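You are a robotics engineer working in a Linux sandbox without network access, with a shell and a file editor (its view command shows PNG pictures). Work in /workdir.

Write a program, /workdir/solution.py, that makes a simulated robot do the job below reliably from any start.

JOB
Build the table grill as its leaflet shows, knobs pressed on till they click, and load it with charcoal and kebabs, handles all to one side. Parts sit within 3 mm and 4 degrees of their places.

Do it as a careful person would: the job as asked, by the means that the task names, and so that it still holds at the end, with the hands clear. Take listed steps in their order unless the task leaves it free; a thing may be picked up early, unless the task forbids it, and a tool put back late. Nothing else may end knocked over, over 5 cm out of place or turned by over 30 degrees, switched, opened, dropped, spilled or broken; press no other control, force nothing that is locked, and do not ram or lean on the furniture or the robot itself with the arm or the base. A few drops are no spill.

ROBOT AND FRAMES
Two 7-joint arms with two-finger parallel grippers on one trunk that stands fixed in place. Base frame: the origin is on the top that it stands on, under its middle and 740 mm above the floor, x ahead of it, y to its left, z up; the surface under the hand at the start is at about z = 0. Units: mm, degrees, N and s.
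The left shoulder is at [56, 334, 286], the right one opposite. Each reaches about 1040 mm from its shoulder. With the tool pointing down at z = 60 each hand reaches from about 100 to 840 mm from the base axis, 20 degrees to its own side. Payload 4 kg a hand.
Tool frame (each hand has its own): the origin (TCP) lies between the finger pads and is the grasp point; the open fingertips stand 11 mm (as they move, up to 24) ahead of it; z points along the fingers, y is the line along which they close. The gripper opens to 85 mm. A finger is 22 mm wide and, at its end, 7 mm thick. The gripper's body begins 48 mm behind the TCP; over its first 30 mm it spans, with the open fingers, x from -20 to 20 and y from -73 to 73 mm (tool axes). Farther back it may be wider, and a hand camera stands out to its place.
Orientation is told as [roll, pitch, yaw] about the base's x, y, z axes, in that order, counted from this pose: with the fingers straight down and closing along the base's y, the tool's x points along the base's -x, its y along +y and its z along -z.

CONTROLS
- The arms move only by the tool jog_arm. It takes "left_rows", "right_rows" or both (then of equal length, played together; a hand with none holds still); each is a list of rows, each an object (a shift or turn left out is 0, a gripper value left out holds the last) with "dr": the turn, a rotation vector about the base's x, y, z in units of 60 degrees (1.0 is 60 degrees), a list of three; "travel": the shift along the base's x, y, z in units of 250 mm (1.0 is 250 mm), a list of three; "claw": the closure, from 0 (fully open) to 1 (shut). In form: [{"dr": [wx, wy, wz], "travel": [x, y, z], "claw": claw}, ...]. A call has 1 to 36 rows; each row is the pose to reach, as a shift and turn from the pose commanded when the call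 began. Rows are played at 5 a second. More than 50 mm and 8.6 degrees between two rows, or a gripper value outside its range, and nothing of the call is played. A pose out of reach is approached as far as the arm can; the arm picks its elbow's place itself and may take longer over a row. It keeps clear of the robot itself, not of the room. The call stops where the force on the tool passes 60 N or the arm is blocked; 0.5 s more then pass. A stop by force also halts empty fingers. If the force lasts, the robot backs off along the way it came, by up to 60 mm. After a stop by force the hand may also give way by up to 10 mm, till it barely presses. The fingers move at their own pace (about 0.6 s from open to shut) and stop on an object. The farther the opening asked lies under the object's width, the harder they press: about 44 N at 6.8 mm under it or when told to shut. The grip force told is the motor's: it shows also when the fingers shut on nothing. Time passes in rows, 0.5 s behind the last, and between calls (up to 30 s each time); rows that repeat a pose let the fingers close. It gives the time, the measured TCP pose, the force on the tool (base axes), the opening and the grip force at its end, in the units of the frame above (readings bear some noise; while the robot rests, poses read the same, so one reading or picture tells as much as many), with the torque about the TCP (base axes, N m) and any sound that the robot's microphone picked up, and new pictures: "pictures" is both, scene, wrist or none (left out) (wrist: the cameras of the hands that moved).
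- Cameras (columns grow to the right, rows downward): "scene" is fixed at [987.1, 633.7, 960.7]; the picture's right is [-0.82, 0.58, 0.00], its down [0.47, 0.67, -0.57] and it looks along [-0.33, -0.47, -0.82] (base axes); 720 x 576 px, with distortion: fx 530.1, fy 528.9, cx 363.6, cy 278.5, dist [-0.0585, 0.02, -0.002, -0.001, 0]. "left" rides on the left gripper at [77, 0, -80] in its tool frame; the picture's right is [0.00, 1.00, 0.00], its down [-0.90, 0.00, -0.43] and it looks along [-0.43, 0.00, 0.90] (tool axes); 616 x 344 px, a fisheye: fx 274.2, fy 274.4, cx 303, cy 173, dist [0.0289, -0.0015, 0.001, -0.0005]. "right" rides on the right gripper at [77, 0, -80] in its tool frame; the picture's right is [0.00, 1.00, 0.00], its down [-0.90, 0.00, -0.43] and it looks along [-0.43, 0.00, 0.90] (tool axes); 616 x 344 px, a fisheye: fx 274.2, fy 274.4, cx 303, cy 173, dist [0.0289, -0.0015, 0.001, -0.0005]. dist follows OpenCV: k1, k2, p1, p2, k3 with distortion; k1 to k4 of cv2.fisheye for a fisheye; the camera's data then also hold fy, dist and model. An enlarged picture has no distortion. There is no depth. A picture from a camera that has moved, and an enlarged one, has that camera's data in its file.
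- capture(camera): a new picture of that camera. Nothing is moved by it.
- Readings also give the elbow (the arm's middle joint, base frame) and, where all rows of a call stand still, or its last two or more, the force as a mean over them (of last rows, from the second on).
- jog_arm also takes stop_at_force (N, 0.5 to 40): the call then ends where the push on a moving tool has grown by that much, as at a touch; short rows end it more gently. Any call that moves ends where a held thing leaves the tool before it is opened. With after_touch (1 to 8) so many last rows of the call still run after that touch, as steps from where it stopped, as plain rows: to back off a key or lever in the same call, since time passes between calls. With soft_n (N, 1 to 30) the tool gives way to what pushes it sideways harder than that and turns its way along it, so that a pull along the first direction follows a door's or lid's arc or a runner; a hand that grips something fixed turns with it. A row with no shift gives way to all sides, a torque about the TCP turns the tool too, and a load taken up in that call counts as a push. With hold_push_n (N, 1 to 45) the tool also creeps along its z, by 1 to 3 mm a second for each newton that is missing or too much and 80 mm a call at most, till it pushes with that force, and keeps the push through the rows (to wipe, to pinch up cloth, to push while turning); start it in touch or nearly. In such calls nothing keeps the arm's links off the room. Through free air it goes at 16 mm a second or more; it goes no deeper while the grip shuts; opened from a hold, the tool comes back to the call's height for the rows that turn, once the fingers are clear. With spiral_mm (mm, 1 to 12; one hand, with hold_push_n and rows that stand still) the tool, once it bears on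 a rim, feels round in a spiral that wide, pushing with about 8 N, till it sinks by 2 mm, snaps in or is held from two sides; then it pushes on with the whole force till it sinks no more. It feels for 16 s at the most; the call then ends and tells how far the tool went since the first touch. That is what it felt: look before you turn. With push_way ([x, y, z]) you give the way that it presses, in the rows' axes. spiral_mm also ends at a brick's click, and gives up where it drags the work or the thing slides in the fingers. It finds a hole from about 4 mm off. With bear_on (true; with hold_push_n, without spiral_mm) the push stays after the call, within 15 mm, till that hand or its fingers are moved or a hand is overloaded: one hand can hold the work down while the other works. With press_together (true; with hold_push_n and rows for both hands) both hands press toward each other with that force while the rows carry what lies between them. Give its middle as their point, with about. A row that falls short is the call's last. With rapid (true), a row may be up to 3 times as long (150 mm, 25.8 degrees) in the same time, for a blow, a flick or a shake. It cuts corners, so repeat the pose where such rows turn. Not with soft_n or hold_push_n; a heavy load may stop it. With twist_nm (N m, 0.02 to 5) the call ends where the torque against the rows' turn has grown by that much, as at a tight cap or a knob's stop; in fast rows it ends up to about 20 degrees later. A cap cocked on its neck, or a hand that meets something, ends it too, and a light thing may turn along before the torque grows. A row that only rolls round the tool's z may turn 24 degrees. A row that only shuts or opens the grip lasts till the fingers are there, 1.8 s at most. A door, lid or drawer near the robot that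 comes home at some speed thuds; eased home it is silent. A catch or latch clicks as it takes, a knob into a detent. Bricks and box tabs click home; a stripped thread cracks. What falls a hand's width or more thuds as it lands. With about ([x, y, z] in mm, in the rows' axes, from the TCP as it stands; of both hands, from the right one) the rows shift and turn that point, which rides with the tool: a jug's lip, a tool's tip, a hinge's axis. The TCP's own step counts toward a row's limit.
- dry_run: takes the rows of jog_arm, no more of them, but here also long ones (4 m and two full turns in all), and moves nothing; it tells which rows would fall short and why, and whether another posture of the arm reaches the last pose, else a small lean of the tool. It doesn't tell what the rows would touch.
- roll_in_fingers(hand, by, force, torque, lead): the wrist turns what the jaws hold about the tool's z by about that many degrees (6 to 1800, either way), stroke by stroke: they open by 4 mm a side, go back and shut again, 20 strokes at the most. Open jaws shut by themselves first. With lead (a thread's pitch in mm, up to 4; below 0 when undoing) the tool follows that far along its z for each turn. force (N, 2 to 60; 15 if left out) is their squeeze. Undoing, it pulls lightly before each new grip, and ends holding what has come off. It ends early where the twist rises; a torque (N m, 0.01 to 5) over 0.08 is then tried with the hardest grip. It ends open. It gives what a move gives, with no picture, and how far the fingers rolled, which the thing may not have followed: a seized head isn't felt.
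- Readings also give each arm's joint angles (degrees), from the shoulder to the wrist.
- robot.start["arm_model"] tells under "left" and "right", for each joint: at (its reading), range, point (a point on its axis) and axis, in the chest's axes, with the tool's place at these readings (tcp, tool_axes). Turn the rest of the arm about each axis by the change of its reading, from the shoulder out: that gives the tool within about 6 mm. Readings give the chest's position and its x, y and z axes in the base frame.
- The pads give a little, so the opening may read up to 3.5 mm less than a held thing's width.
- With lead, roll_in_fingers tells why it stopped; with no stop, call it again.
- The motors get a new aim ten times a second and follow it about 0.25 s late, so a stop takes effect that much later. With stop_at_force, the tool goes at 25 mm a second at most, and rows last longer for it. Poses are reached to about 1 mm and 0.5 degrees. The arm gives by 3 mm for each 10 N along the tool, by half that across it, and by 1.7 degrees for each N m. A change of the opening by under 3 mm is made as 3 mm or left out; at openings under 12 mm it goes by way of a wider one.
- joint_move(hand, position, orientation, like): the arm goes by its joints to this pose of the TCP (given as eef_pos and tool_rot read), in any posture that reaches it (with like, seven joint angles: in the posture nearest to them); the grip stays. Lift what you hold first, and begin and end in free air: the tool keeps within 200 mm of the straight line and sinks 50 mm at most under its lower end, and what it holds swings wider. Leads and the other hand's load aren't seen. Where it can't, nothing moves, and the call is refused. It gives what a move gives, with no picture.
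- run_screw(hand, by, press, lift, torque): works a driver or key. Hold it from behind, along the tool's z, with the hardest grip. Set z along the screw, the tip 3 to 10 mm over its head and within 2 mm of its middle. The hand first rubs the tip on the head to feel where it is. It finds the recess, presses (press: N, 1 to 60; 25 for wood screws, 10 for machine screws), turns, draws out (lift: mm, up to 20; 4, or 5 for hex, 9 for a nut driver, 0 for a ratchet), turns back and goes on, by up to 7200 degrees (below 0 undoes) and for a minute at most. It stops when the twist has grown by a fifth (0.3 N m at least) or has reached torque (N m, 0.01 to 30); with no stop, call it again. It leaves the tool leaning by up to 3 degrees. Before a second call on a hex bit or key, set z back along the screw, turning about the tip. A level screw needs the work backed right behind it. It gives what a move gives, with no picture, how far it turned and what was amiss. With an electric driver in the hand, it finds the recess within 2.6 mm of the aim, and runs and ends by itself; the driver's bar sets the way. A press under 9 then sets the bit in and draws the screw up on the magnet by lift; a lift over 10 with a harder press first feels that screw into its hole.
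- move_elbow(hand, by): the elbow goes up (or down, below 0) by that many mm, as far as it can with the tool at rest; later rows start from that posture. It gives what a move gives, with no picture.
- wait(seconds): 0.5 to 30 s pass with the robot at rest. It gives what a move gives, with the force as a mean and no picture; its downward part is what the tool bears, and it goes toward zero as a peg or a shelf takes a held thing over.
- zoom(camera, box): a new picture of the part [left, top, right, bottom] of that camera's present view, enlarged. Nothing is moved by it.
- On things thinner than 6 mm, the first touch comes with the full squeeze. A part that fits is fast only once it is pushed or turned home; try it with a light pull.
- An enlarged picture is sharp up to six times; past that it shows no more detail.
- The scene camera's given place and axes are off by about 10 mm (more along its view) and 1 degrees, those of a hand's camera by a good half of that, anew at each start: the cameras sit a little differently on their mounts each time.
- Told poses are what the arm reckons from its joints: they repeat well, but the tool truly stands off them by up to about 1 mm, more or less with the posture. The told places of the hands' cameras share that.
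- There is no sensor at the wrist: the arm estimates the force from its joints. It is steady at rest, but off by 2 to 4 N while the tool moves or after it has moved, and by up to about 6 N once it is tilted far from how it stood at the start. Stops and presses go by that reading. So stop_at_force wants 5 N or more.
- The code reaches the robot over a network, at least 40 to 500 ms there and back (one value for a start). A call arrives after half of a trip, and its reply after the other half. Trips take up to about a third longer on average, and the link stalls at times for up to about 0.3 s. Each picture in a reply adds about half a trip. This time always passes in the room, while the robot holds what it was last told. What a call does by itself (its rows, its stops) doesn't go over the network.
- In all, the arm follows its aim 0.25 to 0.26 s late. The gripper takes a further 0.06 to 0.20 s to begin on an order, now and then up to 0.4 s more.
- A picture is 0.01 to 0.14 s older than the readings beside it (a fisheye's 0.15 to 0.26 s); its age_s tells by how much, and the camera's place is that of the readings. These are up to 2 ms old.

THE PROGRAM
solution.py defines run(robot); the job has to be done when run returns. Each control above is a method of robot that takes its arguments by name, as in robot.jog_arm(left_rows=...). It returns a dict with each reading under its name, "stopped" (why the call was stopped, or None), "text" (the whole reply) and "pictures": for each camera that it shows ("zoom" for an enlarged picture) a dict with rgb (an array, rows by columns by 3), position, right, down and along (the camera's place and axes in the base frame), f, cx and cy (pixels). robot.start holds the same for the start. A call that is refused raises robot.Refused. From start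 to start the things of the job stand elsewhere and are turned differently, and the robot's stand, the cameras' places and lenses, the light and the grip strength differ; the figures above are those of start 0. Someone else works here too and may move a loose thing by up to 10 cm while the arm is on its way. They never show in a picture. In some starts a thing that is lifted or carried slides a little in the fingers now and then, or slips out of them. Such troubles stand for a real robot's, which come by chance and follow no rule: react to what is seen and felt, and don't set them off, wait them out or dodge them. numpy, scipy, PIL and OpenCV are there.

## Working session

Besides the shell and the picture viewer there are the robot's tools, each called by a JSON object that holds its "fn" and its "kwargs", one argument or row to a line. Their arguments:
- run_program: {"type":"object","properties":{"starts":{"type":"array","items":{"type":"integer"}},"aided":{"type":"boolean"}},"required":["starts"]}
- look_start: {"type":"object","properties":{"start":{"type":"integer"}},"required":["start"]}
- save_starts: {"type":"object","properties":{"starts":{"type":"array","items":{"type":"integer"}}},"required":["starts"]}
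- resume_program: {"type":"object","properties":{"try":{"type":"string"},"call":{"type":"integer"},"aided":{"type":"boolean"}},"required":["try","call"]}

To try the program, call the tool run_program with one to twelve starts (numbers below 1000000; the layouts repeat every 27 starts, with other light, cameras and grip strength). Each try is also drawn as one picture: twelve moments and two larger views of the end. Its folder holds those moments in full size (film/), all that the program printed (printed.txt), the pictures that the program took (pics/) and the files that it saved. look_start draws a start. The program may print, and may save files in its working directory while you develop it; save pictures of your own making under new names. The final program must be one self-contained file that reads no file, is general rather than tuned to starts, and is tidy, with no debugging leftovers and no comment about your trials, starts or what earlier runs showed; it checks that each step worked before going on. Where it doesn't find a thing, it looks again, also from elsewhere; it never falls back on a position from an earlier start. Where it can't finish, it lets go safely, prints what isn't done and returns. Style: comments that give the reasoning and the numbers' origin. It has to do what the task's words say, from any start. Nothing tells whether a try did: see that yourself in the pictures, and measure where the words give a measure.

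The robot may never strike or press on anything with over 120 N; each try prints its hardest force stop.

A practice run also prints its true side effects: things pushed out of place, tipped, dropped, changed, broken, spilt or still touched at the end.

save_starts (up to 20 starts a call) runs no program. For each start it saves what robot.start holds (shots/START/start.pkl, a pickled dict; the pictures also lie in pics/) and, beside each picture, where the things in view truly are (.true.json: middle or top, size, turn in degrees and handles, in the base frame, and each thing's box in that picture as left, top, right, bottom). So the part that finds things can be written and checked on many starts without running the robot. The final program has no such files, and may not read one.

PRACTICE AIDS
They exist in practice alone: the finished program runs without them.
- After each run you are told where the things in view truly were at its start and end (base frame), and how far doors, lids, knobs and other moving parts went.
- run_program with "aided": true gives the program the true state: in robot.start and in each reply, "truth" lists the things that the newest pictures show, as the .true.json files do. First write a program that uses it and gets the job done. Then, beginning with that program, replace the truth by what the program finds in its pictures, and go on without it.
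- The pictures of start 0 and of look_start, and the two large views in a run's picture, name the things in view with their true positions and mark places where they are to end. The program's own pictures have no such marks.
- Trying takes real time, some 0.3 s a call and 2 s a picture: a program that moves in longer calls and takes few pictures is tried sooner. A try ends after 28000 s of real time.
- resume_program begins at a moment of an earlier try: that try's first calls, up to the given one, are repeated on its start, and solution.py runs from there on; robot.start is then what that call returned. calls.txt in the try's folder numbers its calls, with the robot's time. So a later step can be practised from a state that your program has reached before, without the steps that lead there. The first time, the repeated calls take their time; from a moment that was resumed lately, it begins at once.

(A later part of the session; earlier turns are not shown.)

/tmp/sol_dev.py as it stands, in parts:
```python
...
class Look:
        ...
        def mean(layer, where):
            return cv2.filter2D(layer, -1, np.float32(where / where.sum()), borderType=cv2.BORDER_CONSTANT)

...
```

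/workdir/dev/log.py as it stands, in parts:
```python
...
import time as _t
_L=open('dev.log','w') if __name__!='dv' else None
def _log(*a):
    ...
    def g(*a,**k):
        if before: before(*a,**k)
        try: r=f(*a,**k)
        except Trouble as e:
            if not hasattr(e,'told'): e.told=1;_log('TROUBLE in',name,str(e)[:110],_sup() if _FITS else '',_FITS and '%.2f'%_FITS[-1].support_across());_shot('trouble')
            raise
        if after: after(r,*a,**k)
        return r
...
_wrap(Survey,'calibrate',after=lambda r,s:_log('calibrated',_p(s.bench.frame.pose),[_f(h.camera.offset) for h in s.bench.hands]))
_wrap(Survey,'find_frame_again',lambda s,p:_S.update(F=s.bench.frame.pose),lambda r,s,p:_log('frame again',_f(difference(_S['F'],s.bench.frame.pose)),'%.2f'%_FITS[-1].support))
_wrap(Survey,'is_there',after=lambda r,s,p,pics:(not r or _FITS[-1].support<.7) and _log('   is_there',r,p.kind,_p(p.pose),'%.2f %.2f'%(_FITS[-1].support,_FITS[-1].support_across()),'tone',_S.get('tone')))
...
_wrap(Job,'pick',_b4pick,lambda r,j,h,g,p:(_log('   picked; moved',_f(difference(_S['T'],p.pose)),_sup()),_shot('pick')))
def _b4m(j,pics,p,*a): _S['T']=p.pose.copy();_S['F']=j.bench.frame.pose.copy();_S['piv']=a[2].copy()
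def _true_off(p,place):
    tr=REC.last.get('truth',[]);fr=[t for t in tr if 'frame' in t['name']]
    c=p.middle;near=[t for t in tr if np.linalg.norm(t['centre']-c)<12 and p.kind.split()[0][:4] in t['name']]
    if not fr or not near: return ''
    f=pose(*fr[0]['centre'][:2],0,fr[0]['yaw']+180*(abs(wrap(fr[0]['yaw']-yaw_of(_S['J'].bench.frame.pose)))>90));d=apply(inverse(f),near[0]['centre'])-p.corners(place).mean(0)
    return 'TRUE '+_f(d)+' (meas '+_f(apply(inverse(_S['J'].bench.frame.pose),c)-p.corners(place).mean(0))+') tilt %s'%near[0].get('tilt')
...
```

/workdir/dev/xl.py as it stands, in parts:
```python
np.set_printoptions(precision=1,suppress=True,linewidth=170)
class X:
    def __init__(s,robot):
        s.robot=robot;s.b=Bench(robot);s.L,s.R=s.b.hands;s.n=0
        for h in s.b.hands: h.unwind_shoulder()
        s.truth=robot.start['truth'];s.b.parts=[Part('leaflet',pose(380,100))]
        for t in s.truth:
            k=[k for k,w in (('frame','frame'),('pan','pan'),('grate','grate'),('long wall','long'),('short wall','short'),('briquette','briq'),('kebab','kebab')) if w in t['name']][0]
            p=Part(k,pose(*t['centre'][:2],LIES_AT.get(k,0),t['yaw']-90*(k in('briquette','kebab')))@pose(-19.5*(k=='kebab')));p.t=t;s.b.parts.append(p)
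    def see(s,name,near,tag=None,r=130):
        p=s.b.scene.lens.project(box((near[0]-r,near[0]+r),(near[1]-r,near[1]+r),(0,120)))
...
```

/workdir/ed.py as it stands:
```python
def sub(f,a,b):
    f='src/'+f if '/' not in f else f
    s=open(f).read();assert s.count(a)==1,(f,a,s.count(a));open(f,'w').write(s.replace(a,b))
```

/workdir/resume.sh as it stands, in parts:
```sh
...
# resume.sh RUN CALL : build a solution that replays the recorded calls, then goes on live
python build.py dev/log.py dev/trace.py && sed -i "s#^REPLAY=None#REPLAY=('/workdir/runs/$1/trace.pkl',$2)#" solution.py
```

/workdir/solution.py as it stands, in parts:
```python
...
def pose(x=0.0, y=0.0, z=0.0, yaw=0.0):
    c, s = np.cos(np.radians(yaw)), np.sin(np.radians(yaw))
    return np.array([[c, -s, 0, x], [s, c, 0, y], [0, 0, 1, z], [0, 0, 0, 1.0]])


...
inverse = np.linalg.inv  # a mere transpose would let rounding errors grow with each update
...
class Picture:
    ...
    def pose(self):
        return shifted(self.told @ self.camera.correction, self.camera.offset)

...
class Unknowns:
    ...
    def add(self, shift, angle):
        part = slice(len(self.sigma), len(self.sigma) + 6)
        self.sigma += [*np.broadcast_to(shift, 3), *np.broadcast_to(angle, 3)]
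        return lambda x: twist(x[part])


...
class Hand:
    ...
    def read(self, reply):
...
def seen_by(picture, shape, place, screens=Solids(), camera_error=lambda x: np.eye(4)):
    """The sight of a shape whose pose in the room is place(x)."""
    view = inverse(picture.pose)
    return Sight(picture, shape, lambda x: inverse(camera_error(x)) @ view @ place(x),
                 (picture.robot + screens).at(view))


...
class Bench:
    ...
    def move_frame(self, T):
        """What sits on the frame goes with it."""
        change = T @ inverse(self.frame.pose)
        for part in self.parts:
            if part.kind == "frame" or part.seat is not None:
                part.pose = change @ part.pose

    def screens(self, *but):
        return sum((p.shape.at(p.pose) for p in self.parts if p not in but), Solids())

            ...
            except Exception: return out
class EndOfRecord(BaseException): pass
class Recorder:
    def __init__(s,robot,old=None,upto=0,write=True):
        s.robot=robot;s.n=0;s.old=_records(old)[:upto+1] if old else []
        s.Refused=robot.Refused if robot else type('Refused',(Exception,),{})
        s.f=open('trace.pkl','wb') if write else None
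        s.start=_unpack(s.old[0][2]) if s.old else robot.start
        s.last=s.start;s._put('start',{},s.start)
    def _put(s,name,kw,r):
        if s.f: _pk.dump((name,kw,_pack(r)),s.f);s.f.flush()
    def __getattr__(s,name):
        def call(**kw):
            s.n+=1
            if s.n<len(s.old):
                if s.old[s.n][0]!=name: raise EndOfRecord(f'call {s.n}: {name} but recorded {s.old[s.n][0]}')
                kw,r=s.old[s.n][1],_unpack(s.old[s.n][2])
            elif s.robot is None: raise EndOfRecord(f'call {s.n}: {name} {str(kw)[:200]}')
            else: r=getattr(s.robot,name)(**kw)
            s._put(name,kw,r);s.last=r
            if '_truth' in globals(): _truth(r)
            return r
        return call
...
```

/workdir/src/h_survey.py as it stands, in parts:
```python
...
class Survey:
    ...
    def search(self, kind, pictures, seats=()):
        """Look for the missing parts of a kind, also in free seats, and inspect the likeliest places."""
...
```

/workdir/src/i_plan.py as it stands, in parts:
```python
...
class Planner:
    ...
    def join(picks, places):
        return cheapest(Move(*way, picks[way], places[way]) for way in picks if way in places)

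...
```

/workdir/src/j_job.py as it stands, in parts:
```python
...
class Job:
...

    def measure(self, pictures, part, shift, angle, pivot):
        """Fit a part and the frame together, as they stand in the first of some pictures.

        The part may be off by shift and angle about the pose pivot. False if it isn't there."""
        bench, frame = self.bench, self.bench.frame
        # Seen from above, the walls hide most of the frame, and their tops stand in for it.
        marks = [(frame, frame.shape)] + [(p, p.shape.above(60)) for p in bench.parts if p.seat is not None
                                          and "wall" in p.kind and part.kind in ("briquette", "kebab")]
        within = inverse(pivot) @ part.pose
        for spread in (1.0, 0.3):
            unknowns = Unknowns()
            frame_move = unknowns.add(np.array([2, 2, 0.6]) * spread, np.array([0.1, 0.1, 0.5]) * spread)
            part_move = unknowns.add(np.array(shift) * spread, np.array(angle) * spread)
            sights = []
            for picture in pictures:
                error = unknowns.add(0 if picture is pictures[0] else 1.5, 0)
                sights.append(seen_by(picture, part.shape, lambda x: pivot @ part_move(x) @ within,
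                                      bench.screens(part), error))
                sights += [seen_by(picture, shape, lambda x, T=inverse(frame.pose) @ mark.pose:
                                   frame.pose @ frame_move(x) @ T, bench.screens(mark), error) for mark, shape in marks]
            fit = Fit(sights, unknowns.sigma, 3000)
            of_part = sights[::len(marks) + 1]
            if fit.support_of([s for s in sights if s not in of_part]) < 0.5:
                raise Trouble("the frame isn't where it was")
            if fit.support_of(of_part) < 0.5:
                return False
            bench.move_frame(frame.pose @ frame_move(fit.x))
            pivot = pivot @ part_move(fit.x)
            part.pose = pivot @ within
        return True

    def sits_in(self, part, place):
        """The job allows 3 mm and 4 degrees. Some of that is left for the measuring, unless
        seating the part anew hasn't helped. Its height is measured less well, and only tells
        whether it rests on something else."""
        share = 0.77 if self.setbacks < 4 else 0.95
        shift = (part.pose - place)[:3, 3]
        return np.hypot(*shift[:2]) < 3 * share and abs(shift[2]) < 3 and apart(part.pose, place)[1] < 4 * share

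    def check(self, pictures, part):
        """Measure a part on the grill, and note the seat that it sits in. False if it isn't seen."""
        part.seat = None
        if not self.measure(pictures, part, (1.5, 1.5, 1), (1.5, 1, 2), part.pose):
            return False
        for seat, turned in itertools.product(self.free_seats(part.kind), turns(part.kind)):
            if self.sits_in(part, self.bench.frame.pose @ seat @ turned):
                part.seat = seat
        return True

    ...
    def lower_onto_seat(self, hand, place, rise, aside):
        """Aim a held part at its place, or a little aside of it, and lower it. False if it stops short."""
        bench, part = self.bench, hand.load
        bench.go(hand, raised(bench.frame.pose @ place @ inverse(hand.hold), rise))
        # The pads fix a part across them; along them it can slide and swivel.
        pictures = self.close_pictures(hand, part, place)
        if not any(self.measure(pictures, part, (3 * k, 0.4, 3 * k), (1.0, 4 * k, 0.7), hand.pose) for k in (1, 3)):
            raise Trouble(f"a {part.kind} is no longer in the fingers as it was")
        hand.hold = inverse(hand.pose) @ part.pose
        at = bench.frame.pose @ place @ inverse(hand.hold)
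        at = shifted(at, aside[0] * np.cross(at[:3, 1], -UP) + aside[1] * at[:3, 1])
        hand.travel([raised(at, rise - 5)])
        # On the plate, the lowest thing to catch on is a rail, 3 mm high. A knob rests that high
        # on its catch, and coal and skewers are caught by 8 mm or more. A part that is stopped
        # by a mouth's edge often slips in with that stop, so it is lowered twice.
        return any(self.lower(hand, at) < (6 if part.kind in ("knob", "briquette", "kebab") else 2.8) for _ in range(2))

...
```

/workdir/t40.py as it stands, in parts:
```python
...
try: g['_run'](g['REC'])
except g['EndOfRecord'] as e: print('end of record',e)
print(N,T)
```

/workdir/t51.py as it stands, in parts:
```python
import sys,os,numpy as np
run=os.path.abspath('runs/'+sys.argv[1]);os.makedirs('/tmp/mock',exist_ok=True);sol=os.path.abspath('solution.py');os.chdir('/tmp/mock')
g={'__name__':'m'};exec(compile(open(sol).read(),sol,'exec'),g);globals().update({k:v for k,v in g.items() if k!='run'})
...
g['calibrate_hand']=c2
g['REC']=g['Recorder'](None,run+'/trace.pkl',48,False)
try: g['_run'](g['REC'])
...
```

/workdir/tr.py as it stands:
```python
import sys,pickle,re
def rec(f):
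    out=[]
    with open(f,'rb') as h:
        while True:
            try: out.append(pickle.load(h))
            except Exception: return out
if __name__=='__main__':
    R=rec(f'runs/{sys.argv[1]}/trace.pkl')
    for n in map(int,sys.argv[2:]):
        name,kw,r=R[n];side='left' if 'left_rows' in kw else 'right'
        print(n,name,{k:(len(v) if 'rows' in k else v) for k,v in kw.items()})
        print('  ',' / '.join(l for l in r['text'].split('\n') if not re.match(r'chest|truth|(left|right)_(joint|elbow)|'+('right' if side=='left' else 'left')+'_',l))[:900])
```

View /workdir/view/v.png

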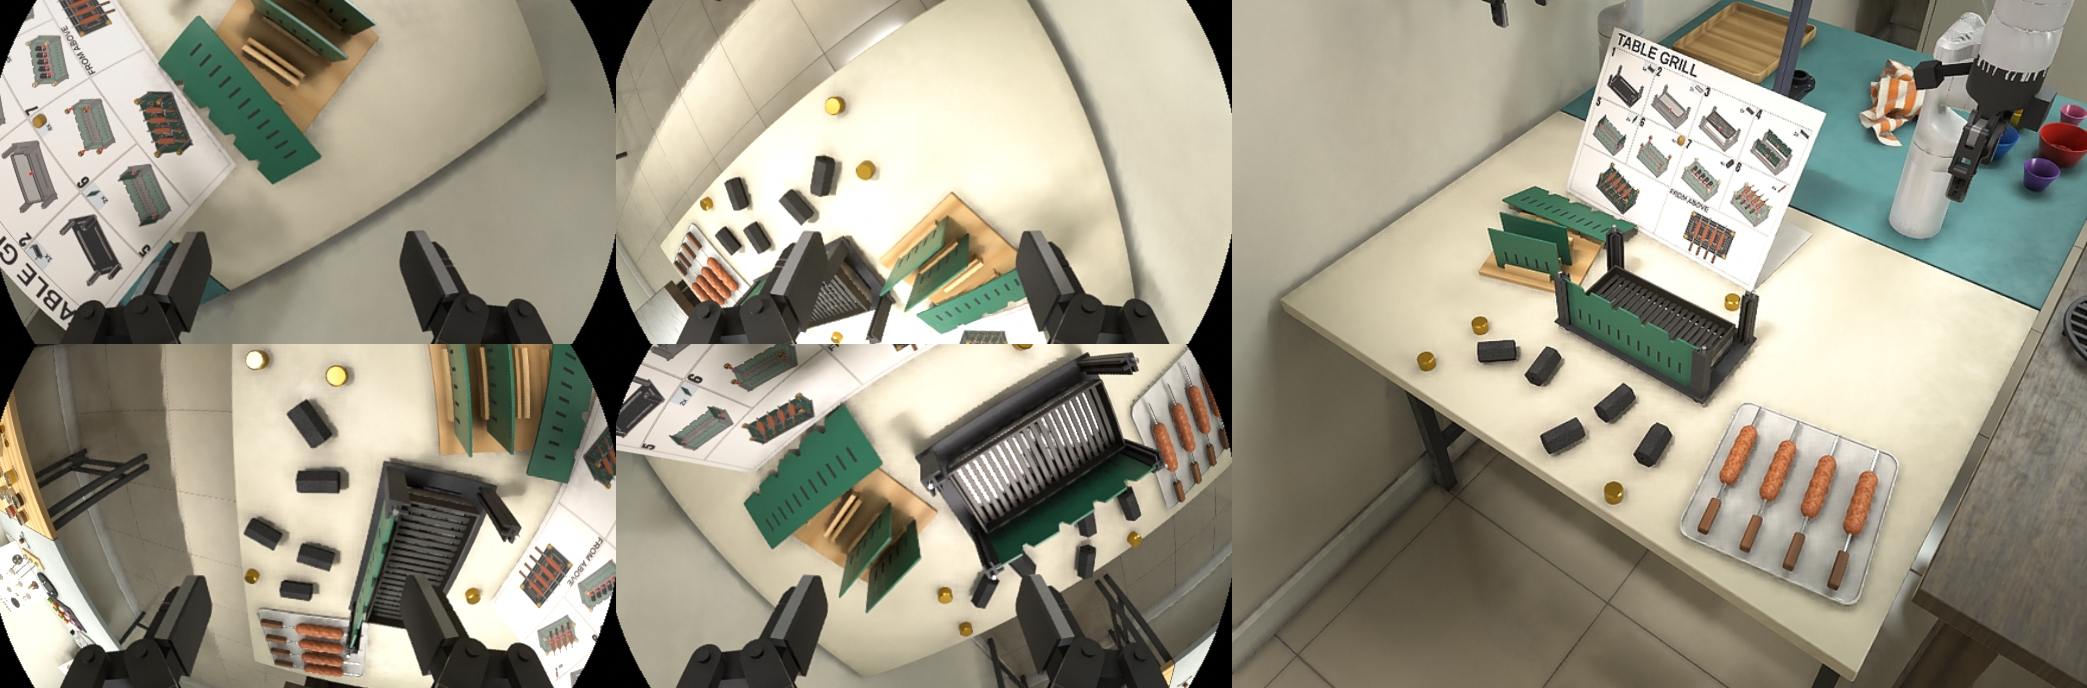

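```bash
cd /workdir; python - <<'E'
import cv2,numpy as np,glob
f=sorted(glob.glob('runs/024_start19/fits/0162_review*'))+sorted(glob.glob('runs/024_start19/fits/0187_review*'));print(f)
cv2.imwrite('view/v.png',np.vstack([cv2.imread(x) for x in f]))
E
```

```text
['runs/024_start19/fits/0162_review76.jpg', 'runs/024_start19/fits/0187_review74.jpg']
```

View /workdir/view/v.png

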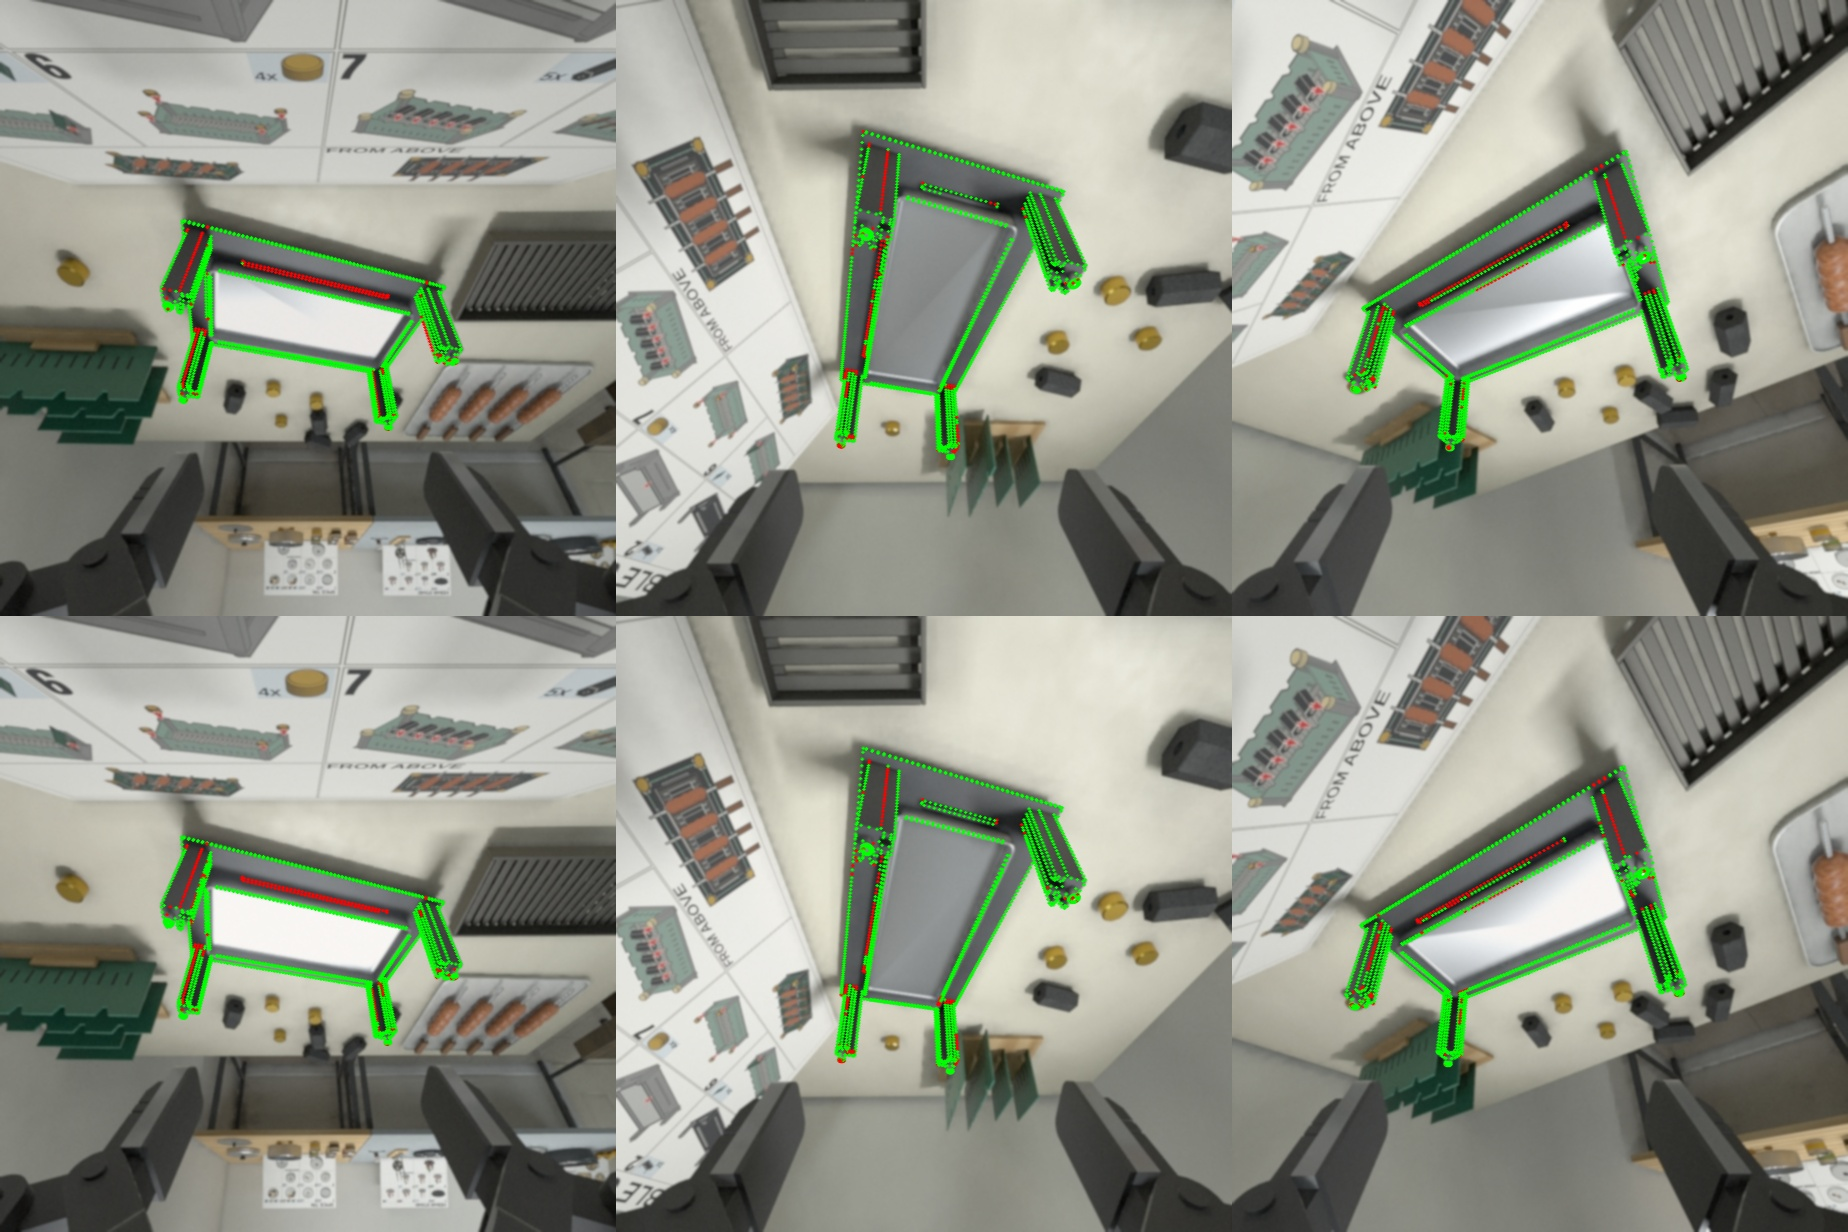

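```bash
cd /workdir; cat > t52.py <<'E'
import re,sys,glob,numpy as np,collections
D=collections.defaultdict(list)
for f in sys.argv[1:]:
    kind=None
    for l in open(f):
        m=re.search(r'PICK (.*?) (left|right)',l)
        if m: kind=m[1]
        m=re.search(r'measure (SEATED|REVIEW) \[(.*?)\] TRUE \[(.*?)\] \(meas \[(.*?)\]',l)
        if m:
            d,t,s=(np.array(x.split(),float) for x in m.groups()[1:])
            D[kind,m[1]].append(np.r_[np.hypot(*(s-t)[:2]),np.hypot(*d[:2]),np.hypot(*t[:2]),abs(d[2]),np.linalg.norm(d[3:])])
for k,v in sorted(D.items()):
    v=np.array(v);print('%-22s n=%2d'%(' '.join(k),len(v)),' '.join('%s %.1f/%.1f'%(n,a,b) for n,a,b in zip(('err','meas','true','|z|','ang'),v.mean(0),v.max(0))))
E
python t52.py runs/024*/dev.log; grep -h "REVIEW" runs/024_start1[28]/dev.log | cut -c1-200 | tail -22
```

```text
briquette REVIEW       n=15 err 0.5/1.3 meas 0.9/1.5 true 0.9/1.6 |z| 0.4/0.8 ang 1.0/2.4
briquette SEATED       n=15 err 0.5/0.9 meas 0.8/1.8 true 0.9/1.6 |z| 0.1/0.5 ang 0.5/1.1
grate REVIEW           n= 4 err 0.4/0.7 meas 0.9/1.8 true 0.9/2.0 |z| 0.4/0.7 ang 0.3/0.5
grate SEATED           n= 4 err 0.9/2.7 meas 0.5/1.1 true 0.9/2.0 |z| 0.5/1.1 ang 0.3/0.5
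kebab REVIEW           n=12 err 0.7/1.1 meas 1.1/2.2 true 0.8/1.8 |z| 2.2/2.9 ang 0.8/1.3
kebab SEATED           n=12 err 0.7/1.4 meas 0.9/2.0 true 0.7/1.8 |z| 1.1/1.6 ang 0.6/0.8
long wall REVIEW       n=10 err 0.6/1.3 meas 1.0/2.5 true 0.8/1.5 |z| 0.5/1.0 ang 0.4/1.1
long wall SEATED       n= 9 err 0.6/1.3 meas 0.7/1.4 true 0.9/1.5 |z| 0.5/1.1 ang 0.3/0.5
pan REVIEW             n= 5 err 1.2/2.2 meas 1.2/2.6 true 1.3/1.4 |z| 0.6/1.7 ang 1.7/2.5
pan SEATED             n= 5 err 0.7/1.7 meas 1.2/1.6 true 1.3/1.4 |z| 0.8/1.6 ang 0.3/0.6
short wall REVIEW      n=11 err 1.0/3.0 meas 0.9/1.5 true 0.9/1.8 |z| 0.7/2.6 ang 0.6/1.8
short wall SEATED      n= 8 err 1.0/2.0 meas 0.7/2.3 true 1.0/1.8 |z| 0.3/0.5 ang 0.5/1.2
409    measure REVIEW [-0.7 0.3 0.4 1.0 0.4 0.4] TRUE [-0.0 -1.0 -0.8] (meas [-0.1 -0.6 0.4]) tilt 0 frame [-0.0 0.0 -0.0 0.0] 0.87/100 0.92/248 0.99/94 0.99/95 0.97/33 1.00/32 0.99/102 0.76/338 1.00/
476    measure REVIEW [1.2 0.1 1.6 0.4 0.5 -0.1] TRUE [-0.4 -1.1 0.0] (meas [-0.0 -1.3 1.4]) tilt 0 frame [-1.1 0.5 0.2 -0.1] 0.99/175 0.93/330 1.00/89 0.83/92 1.00/33 0.97/35 0.97/178 0.89/299 0.98/8
476    measure REVIEW [0.5 -0.2 1.4 0.3 0.5 -0.0] TRUE [-0.4 -1.2 0.0] (meas [-0.3 -0.6 1.2]) tilt 0 frame [-0.0 0.0 0.0 -0.0] 0.98/173 0.93/325 1.00/89 0.79/92 1.00/33 0.97/35 0.97/176 0.89/298 0.98/
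476    measure REVIEW [0.5 -0.1 1.5 0.6 0.5 -0.4] TRUE [-0.3 0.1 0.0] (meas [-0.4 -0.6 1.3]) tilt 0 frame [-0.0 0.0 0.1 -0.0] 0.98/179 0.93/325 1.00/89 0.80/92 1.00/33 1.00/35 0.98/181 0.89/296 0.98/8
476    measure REVIEW [0.7 0.2 1.5 -0.1 0.5 -0.2] TRUE [-0.3 0.2 0.0] (meas [0.1 -0.8 1.3]) tilt 0 frame [-0.0 -0.0 -0.0 0.0] 0.99/181 0.93/325 1.00/89 0.82/92 1.00/33 1.00/35 0.98/181 0.89/296 0.98/8
 78    measure REVIEW [-0.4 0.2 0.2 -2.1 -0.2 0.4] TRUE [-1.0 1.0 0.0] (meas [-0.5 0.6 0.2]) tilt 0 frame [-0.8 -1.1 -0.7 0.1] 1.00/144 0.93/648 1.00/144 0.91/688 0.72/136 0.91/718 
103    measure REVIEW [-0.4 0.3 -0.1 0.2 -0.1 0.0] TRUE [0.0 0.0 -3.0] (meas [-0.4 0.2 -0.1]) tilt 0 frame [-0.3 -1.0 0.7 0.1] 0.62/138 0.89/627 0.99/144 0.95/586 0.60/144 0.95/569 
148    measure REVIEW [-0.1 0.3 0.6 0.2 -0.0 0.2] TRUE [0.0 0.0 0.0] (meas [0.1 -0.2 0.6]) tilt 0 frame [0.7 -0.5 -0.8 0.1] 0.99/197 0.96/534 0.97/166 0.87/566 0.98/175 0.89/538 
148    measure REVIEW [-1.1 -0.5 0.4 -0.1 0.3 -0.1] TRUE [-1.0 0.0 0.0] (meas [-0.8 -0.4 0.4]) tilt 0 frame [-0.0 -0.0 -0.1 -0.0] 0.90/182 0.95/534 0.86/179 0.89/566 0.96/182 0.90/540 
188    measure REVIEW [-0.5 -0.3 0.4 0.2 0.0 -0.0] TRUE [-1.0 1.0 0.0] (meas [-0.4 0.5 0.4]) tilt 0 frame [0.2 -0.2 -0.7 0.0] 0.91/44 0.89/495 1.00/82 0.89/520 0.96/101 0.86/475 
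188    measure REVIEW [0.4 1.2 0.6 0.6 -0.3 0.1] TRUE [0.0 0.0 0.0] (meas [-0.7 0.1 0.6]) tilt 0 frame [0.0 -0.0 0.1 -0.0] 1.00/94 0.89/493 0.98/47 0.89/520 0.98/43 0.86/475 
197    measure REVIEW [-0.9 -0.3 1.1 0.1 0.2 -0.1] TRUE [-1.0 1.0 0.0] (meas [-0.4 0.7 1.1]) tilt 0 frame [-0.8 -1.0 0.5 0.0] 0.97/74 0.87/470 1.00/82 0.86/473 1.00/78 0.81/535 
197    measure REVIEW [0.5 1.1 0.1 0.2 -0.5 -0.2] TRUE [0.0 0.0 0.0] (meas [-1.0 0.1 0.1]) tilt 0 frame [0.1 0.0 0.2 0.0] 0.98/42 0.87/470 0.98/46 0.85/473 1.00/39 0.85/495 
348    measure REVIEW [0.1 -0.8 0.8 -0.9 -0.7 0.5] TRUE [-1.0 0.0 -0.8] (meas [-0.6 0.0 0.8]) tilt 0 frame [-0.7 -0.7 -0.5 -0.0] 0.88/102 0.85/262 0.91/94 0.57/95 0.88/34 0.85/41 0.94/102 0.76/373 0.9
348    measure REVIEW [-0.3 -0.3 0.4 -0.9 0.9 0.2] TRUE [0.0 0.0 -0.8] (meas [0.1 -0.1 0.4]) tilt 0 frame [0.0 0.0 0.1 0.0] 0.89/102 0.85/262 0.91/94 0.54/95 0.88/34 0.85/41 0.60/94 0.76/372 0.98/95 0
348    measure REVIEW [1.1 -0.1 -0.1 0.3 -0.9 0.6] TRUE [0.0 -1.0 -0.8] (meas [-0.1 -0.8 -0.1]) tilt 0 frame [-0.0 -0.0 -0.1 0.0] 0.93/94 0.85/262 0.91/94 0.57/95 0.88/34 0.85/41 0.71/70 0.75/371 0.98
348    measure REVIEW [1.3 -0.8 0.8 -0.5 -0.8 0.3] TRUE [-1.0 -1.0 -0.8] (meas [-0.6 -1.1 0.8]) tilt 0 frame [0.0 0.0 0.0 -0.0] 0.90/102 0.85/262 0.91/94 0.55/95 0.88/34 0.85/41 0.94/102 0.76/373 0.98
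348    measure REVIEW [1.4 -0.4 0.3 0.1 -1.2 0.2] TRUE [-1.0 -1.0 -0.8] (meas [-0.5 -1.2 0.3]) tilt 0 frame [-0.0 -0.0 0.0 -0.0] 0.86/102 0.84/262 0.91/94 0.55/95 0.88/34 0.85/41 0.95/94 0.76/372 0.99
415    measure REVIEW [1.2 -0.1 2.2 0.4 0.4 0.2] TRUE [0.0 -0.5 0.0] (meas [-0.1 -1.2 2.0]) tilt 0 frame [-1.1 -1.3 0.4 -0.0] 0.96/179 0.88/320 0.86/91 0.76/93 1.00/34 1.00/35 0.94/179 0.82/221 0.96/9
415    measure REVIEW [1.5 0.4 2.2 -0.4 0.4 -0.2] TRUE [1.0 -1.5 0.0] (meas [0.4 -1.6 2.1]) tilt 0 frame [0.1 0.1 0.1 0.0] 0.97/176 0.88/319 0.85/91 0.75/93 1.00/34 1.00/35 0.94/176 0.83/221 0.94/90 0
415    measure REVIEW [1.0 0.4 2.8 0.2 0.7 -0.8] TRUE [0.0 -0.5 0.0] (meas [0.1 -1.1 2.6]) tilt 0 frame [0.0 0.0 0.0 -0.0] 0.97/178 0.89/319 0.85/91 0.75/92 1.00/34 1.00/35 0.94/179 0.83/221 0.94/90 0
415    measure REVIEW [2.2 -0.3 2.4 -1.0 0.5 -0.7] TRUE [-1.0 -1.5 0.0] (meas [-0.4 -2.3 2.3]) tilt 0 frame [0.0 0.0 -0.0 0.0] 0.97/180 0.88/319 0.86/91 0.74/92 1.00/34 1.00/35 0.94/181 0.83/222 0.94/
```

```bash
cd /workdir; python - <<'E'
from ed import sub
sub('j_job.py','''    def measure(self, pictures, part, shift, angle, pivot):
        """Fit a part and the frame together, as they stand in the first of some pictures.

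        The part may be off by shift and angle about the pose pivot. False if it isn't there."""
        bench, frame = self.bench, self.bench.frame
''','''    def measure(self, pictures, part, shift, angle, hand=None):
        """Fit a part and the frame together, as they stand in the first of some pictures.

        The part may be off by a shift and an angle, in the hand that holds it or else
        on the frame. False if it isn't there."""
        bench, frame = self.bench, self.bench.frame
''')
sub('j_job.py','''        within = inverse(pivot) @ part.pose
        for spread in (1.0, 0.3):
''','''        for spread in (1.0, 0.3):
''')
sub('j_job.py','''            sights = []
            for picture in pictures:
                error = unknowns.add(0 if picture is pictures[0] else 1.5, 0)
                sights.append(seen_by(picture, part.shape, lambda x: pivot @ part_move(x) @ within,
                                      bench.screens(part), error))
                sights += [seen_by(picture, shape, lambda x, T=inverse(frame.pose) @ mark.pose:
                                   frame.pose @ frame_move(x) @ T, bench.screens(mark), error) for mark, shape in marks]
''','''
            def on_frame(thing):
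                within = inverse(frame.pose) @ thing.pose
                return lambda x: frame.pose @ frame_move(x) @ within

            def place(x, unmoved=on_frame(part), held=hand and inverse(hand.pose) @ part.pose):
                return hand.pose @ part_move(x) @ held if hand else unmoved(x) @ part_move(x)

            sights = []
            for picture in pictures:
                error = unknowns.add(0 if picture is pictures[0] else 1.5, 0)
                sights.append(seen_by(picture, part.shape, place, bench.screens(part), error))
                sights += [seen_by(picture, shape, on_frame(mark), bench.screens(mark), error) for mark, shape in marks]
''')
sub('j_job.py','''            bench.move_frame(frame.pose @ frame_move(fit.x))
            pivot = pivot @ part_move(fit.x)
            part.pose = pivot @ within
''','''            part.pose = place(fit.x)
            bench.move_frame(frame.pose @ frame_move(fit.x))
''')
sub('j_job.py','(1.5, 1.5, 1), (1.5, 1, 2), part.pose)','(1.5, 1.5, 0.7), (0.8, 0.8, 2))')
sub('j_job.py','(1.0, 4 * k, 0.7), hand.pose)','(1.0, 4 * k, 0.7), hand)')
sub('dev/log.py',"_S['piv']=a[2].copy()","_S['piv']=a[2].pose.copy() if len(a)>2 else None")
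E
cat > t53.py <<'E'
# replays a record with the recorded solution, and runs the new measure beside each old one
import sys,os,glob,copy,numpy as np
run=os.path.abspath('runs/'+sys.argv[1]);d='/tmp/mock'+sys.argv[1];os.makedirs(d,exist_ok=True)
import re
src=open('src/j_job.py').read();m=src[src.index('    def measure('):src.index('    def sits_in(')];m=m.replace('def measure(','def measure2(')
old=open(run+'/solution.py').read();os.chdir(d);g={'__name__':'m'};exec(old,g)
exec('class X:\n'+m,g);J=g['Job'];J.measure2=g['X'].measure2;om=J.measure
def both(j,pics,p,shift,angle,piv):
    if not any(h.load is p for h in j.bench.hands):
        keep=[(q,q.pose.copy()) for q in j.bench.parts];F0=j.bench.frame.pose;g['_S']['J']=j
        for tag,a in (('A',((1.5,1.5,1),(1.5,1,2))),('B',((1.5,1.5,.7),(.8,.8,2)))):
            j.measure2(pics,p,*a);F=j.bench.frame.pose
            place=min((s@t for s in j.seats[p.kind] for t in g['turns'](p.kind)),key=lambda s:sum(g['apart'](F@s,p.pose)))
            print('PICK',p.kind,'left\n measure',('REVIEW ' if len(pics)>2 else 'SEATED ')+g['_f'](g['difference'](F@place,p.pose))+' '+g['_true_off'](p,place),file=open(d+'/'+tag,'a'))
            for q,T in keep: q.pose=T
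    return om(j,pics,p,shift,angle,piv)
J.measure=both
for t in 'AB': open(d+'/'+t,'w')
g['REC']=g['Recorder'](None,run+'/trace.pkl',99999,False)
try: g['_run'](g['REC'])
except g['EndOfRecord'] as e: print('end of record',e)
E
nproc; for r in 7 12 18 19; do OMP_NUM_THREADS=1 python t53.py 024_start$r > /tmp/o$r 2>&1 & done; wait; tail -n2 /tmp/o{7,12,18,19} | cut -c1-200; python t52.py /tmp/mock024*/A; echo; python t52.py /tmp/mock024*/B
```

```text
2
==> /tmp/o7 <==
Trouble: a knob isn't to be seen
Not done: 1 x knob, 5 x briquette, 4 x kebab

==> /tmp/o12 <==
Trouble: a grate isn't where it was
The grill is built and loaded.

==> /tmp/o18 <==
The grill is built and loaded.

==> /tmp/o19 <==
Trouble: a knob isn't where it was
The grill is built and loaded.
briquette REVIEW       n=15 err 0.5/1.4 meas 0.9/1.5 true 0.9/1.6 |z| 0.4/0.8 ang 1.0/2.4
briquette SEATED       n=15 err 0.5/0.9 meas 0.8/1.8 true 0.9/1.6 |z| 0.1/0.3 ang 0.5/1.1
grate REVIEW           n= 4 err 0.4/0.7 meas 0.9/1.8 true 0.9/2.0 |z| 0.3/0.6 ang 0.3/0.5
grate SEATED           n= 4 err 0.9/2.7 meas 0.5/1.1 true 0.9/2.0 |z| 0.5/1.1 ang 0.3/0.5
kebab REVIEW           n=12 err 0.7/1.1 meas 1.1/2.2 true 0.8/1.8 |z| 2.2/2.8 ang 0.8/1.3
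kebab SEATED           n=12 err 0.7/1.4 meas 0.9/2.0 true 0.7/1.8 |z| 1.1/1.5 ang 0.6/0.8
long wall REVIEW       n=10 err 0.6/1.3 meas 1.0/2.5 true 0.8/1.5 |z| 0.5/0.8 ang 0.4/1.0
long wall SEATED       n= 9 err 0.6/1.3 meas 0.7/1.4 true 0.9/1.5 |z| 0.5/1.1 ang 0.3/0.5
pan REVIEW             n= 5 err 1.0/2.0 meas 1.1/2.5 true 1.3/1.4 |z| 0.7/1.4 ang 1.7/2.6
pan SEATED             n= 5 err 0.7/1.6 meas 1.1/1.6 true 1.3/1.4 |z| 0.6/1.0 ang 0.3/0.5
short wall REVIEW      n=11 err 0.8/1.4 meas 0.8/1.2 true 0.9/1.8 |z| 0.5/1.2 ang 0.5/0.7
short wall SEATED      n= 8 err 0.8/1.4 meas 0.8/2.3 true 1.0/1.8 |z| 0.3/0.7 ang 0.4/1.2

briquette REVIEW       n=15 err 0.5/1.3 meas 0.8/1.5 true 0.9/1.6 |z| 0.3/0.8 ang 0.8/1.8
briquette SEATED       n=15 err 0.5/0.8 meas 0.8/1.8 true 0.9/1.6 |z| 0.1/0.3 ang 0.4/0.8
grate REVIEW           n= 4 err 0.4/0.7 meas 0.9/1.8 true 0.9/2.0 |z| 0.2/0.4 ang 0.3/0.5
grate SEATED           n= 4 err 0.9/2.7 meas 0.6/1.1 true 0.9/2.0 |z| 0.5/1.1 ang 0.3/0.5
kebab REVIEW           n=12 err 0.7/1.1 meas 1.1/2.1 true 0.8/1.8 |z| 2.0/2.6 ang 0.7/1.2
kebab SEATED           n=12 err 0.7/1.3 meas 0.8/2.0 true 0.7/1.8 |z| 0.7/1.3 ang 0.4/0.8
long wall REVIEW       n=10 err 0.6/1.3 meas 1.0/2.5 true 0.8/1.5 |z| 0.4/0.7 ang 0.4/1.0
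long wall SEATED       n= 9 err 0.6/1.3 meas 0.7/1.4 true 0.9/1.5 |z| 0.5/1.0 ang 0.3/0.5
pan REVIEW             n= 5 err 0.9/2.1 meas 1.1/2.5 true 1.3/1.4 |z| 0.8/1.4 ang 1.5/2.4
pan SEATED             n= 5 err 0.7/1.4 meas 1.1/1.5 true 1.3/1.4 |z| 0.5/0.8 ang 0.3/0.5
short wall REVIEW      n=11 err 0.8/1.4 meas 0.8/1.2 true 0.9/1.8 |z| 0.5/1.0 ang 0.5/0.7
short wall SEATED      n= 8 err 0.9/1.7 meas 0.7/2.3 true 1.0/1.8 |z| 0.3/0.6 ang 0.4/1.2
```

```bash
cd /workdir; python t52.py runs/01[5678]*/dev.log; python - <<'E'
import cv2,numpy as np,glob
from tr import rec
R=rec('runs/024_start19/trace.pkl');out=[]
for n in range(150,163):
    name,kw,r=R[n]
    if name=='zoom' and n>150:
        im=cv2.imdecode(r['pictures']['zoom']['rgb'],1)[:,:,::-1];out.append(im)
f=cv2.imread('runs/024_start19/fits/0162_review76.jpg')
a=[cv2.resize(x,None,fx=3,fy=3,interpolation=cv2.INTER_CUBIC) for x in (out[1][130:430,210:470],f[130:430,616+210:616+470])]
cv2.imwrite('view/v.png',np.hstack(a))
E
```

```text
briquette SEATED       n=75 err 7.4/169.2 meas 0.7/1.6 true 7.5/169.0 |z| 0.3/1.2 ang 0.6/1.5
grate SEATED           n=20 err 0.5/0.9 meas 0.7/2.0 true 0.7/2.2 |z| 0.3/1.1 ang 0.3/0.5
kebab SEATED           n=35 err 13.3/155.3 meas 0.9/2.0 true 13.2/154.9 |z| 1.2/2.7 ang 0.7/1.7
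long wall SEATED       n=39 err 7.2/130.7 meas 0.6/2.0 true 7.3/130.0 |z| 0.5/1.2 ang 0.3/0.5
pan SEATED             n=21 err 0.8/2.5 meas 0.6/1.2 true 0.6/1.4 |z| 0.4/1.3 ang 0.3/0.4
short wall SEATED      n=37 err 14.4/251.4 meas 0.7/4.3 true 14.3/251.0 |z| 0.5/1.4 ang 0.4/1.5
```

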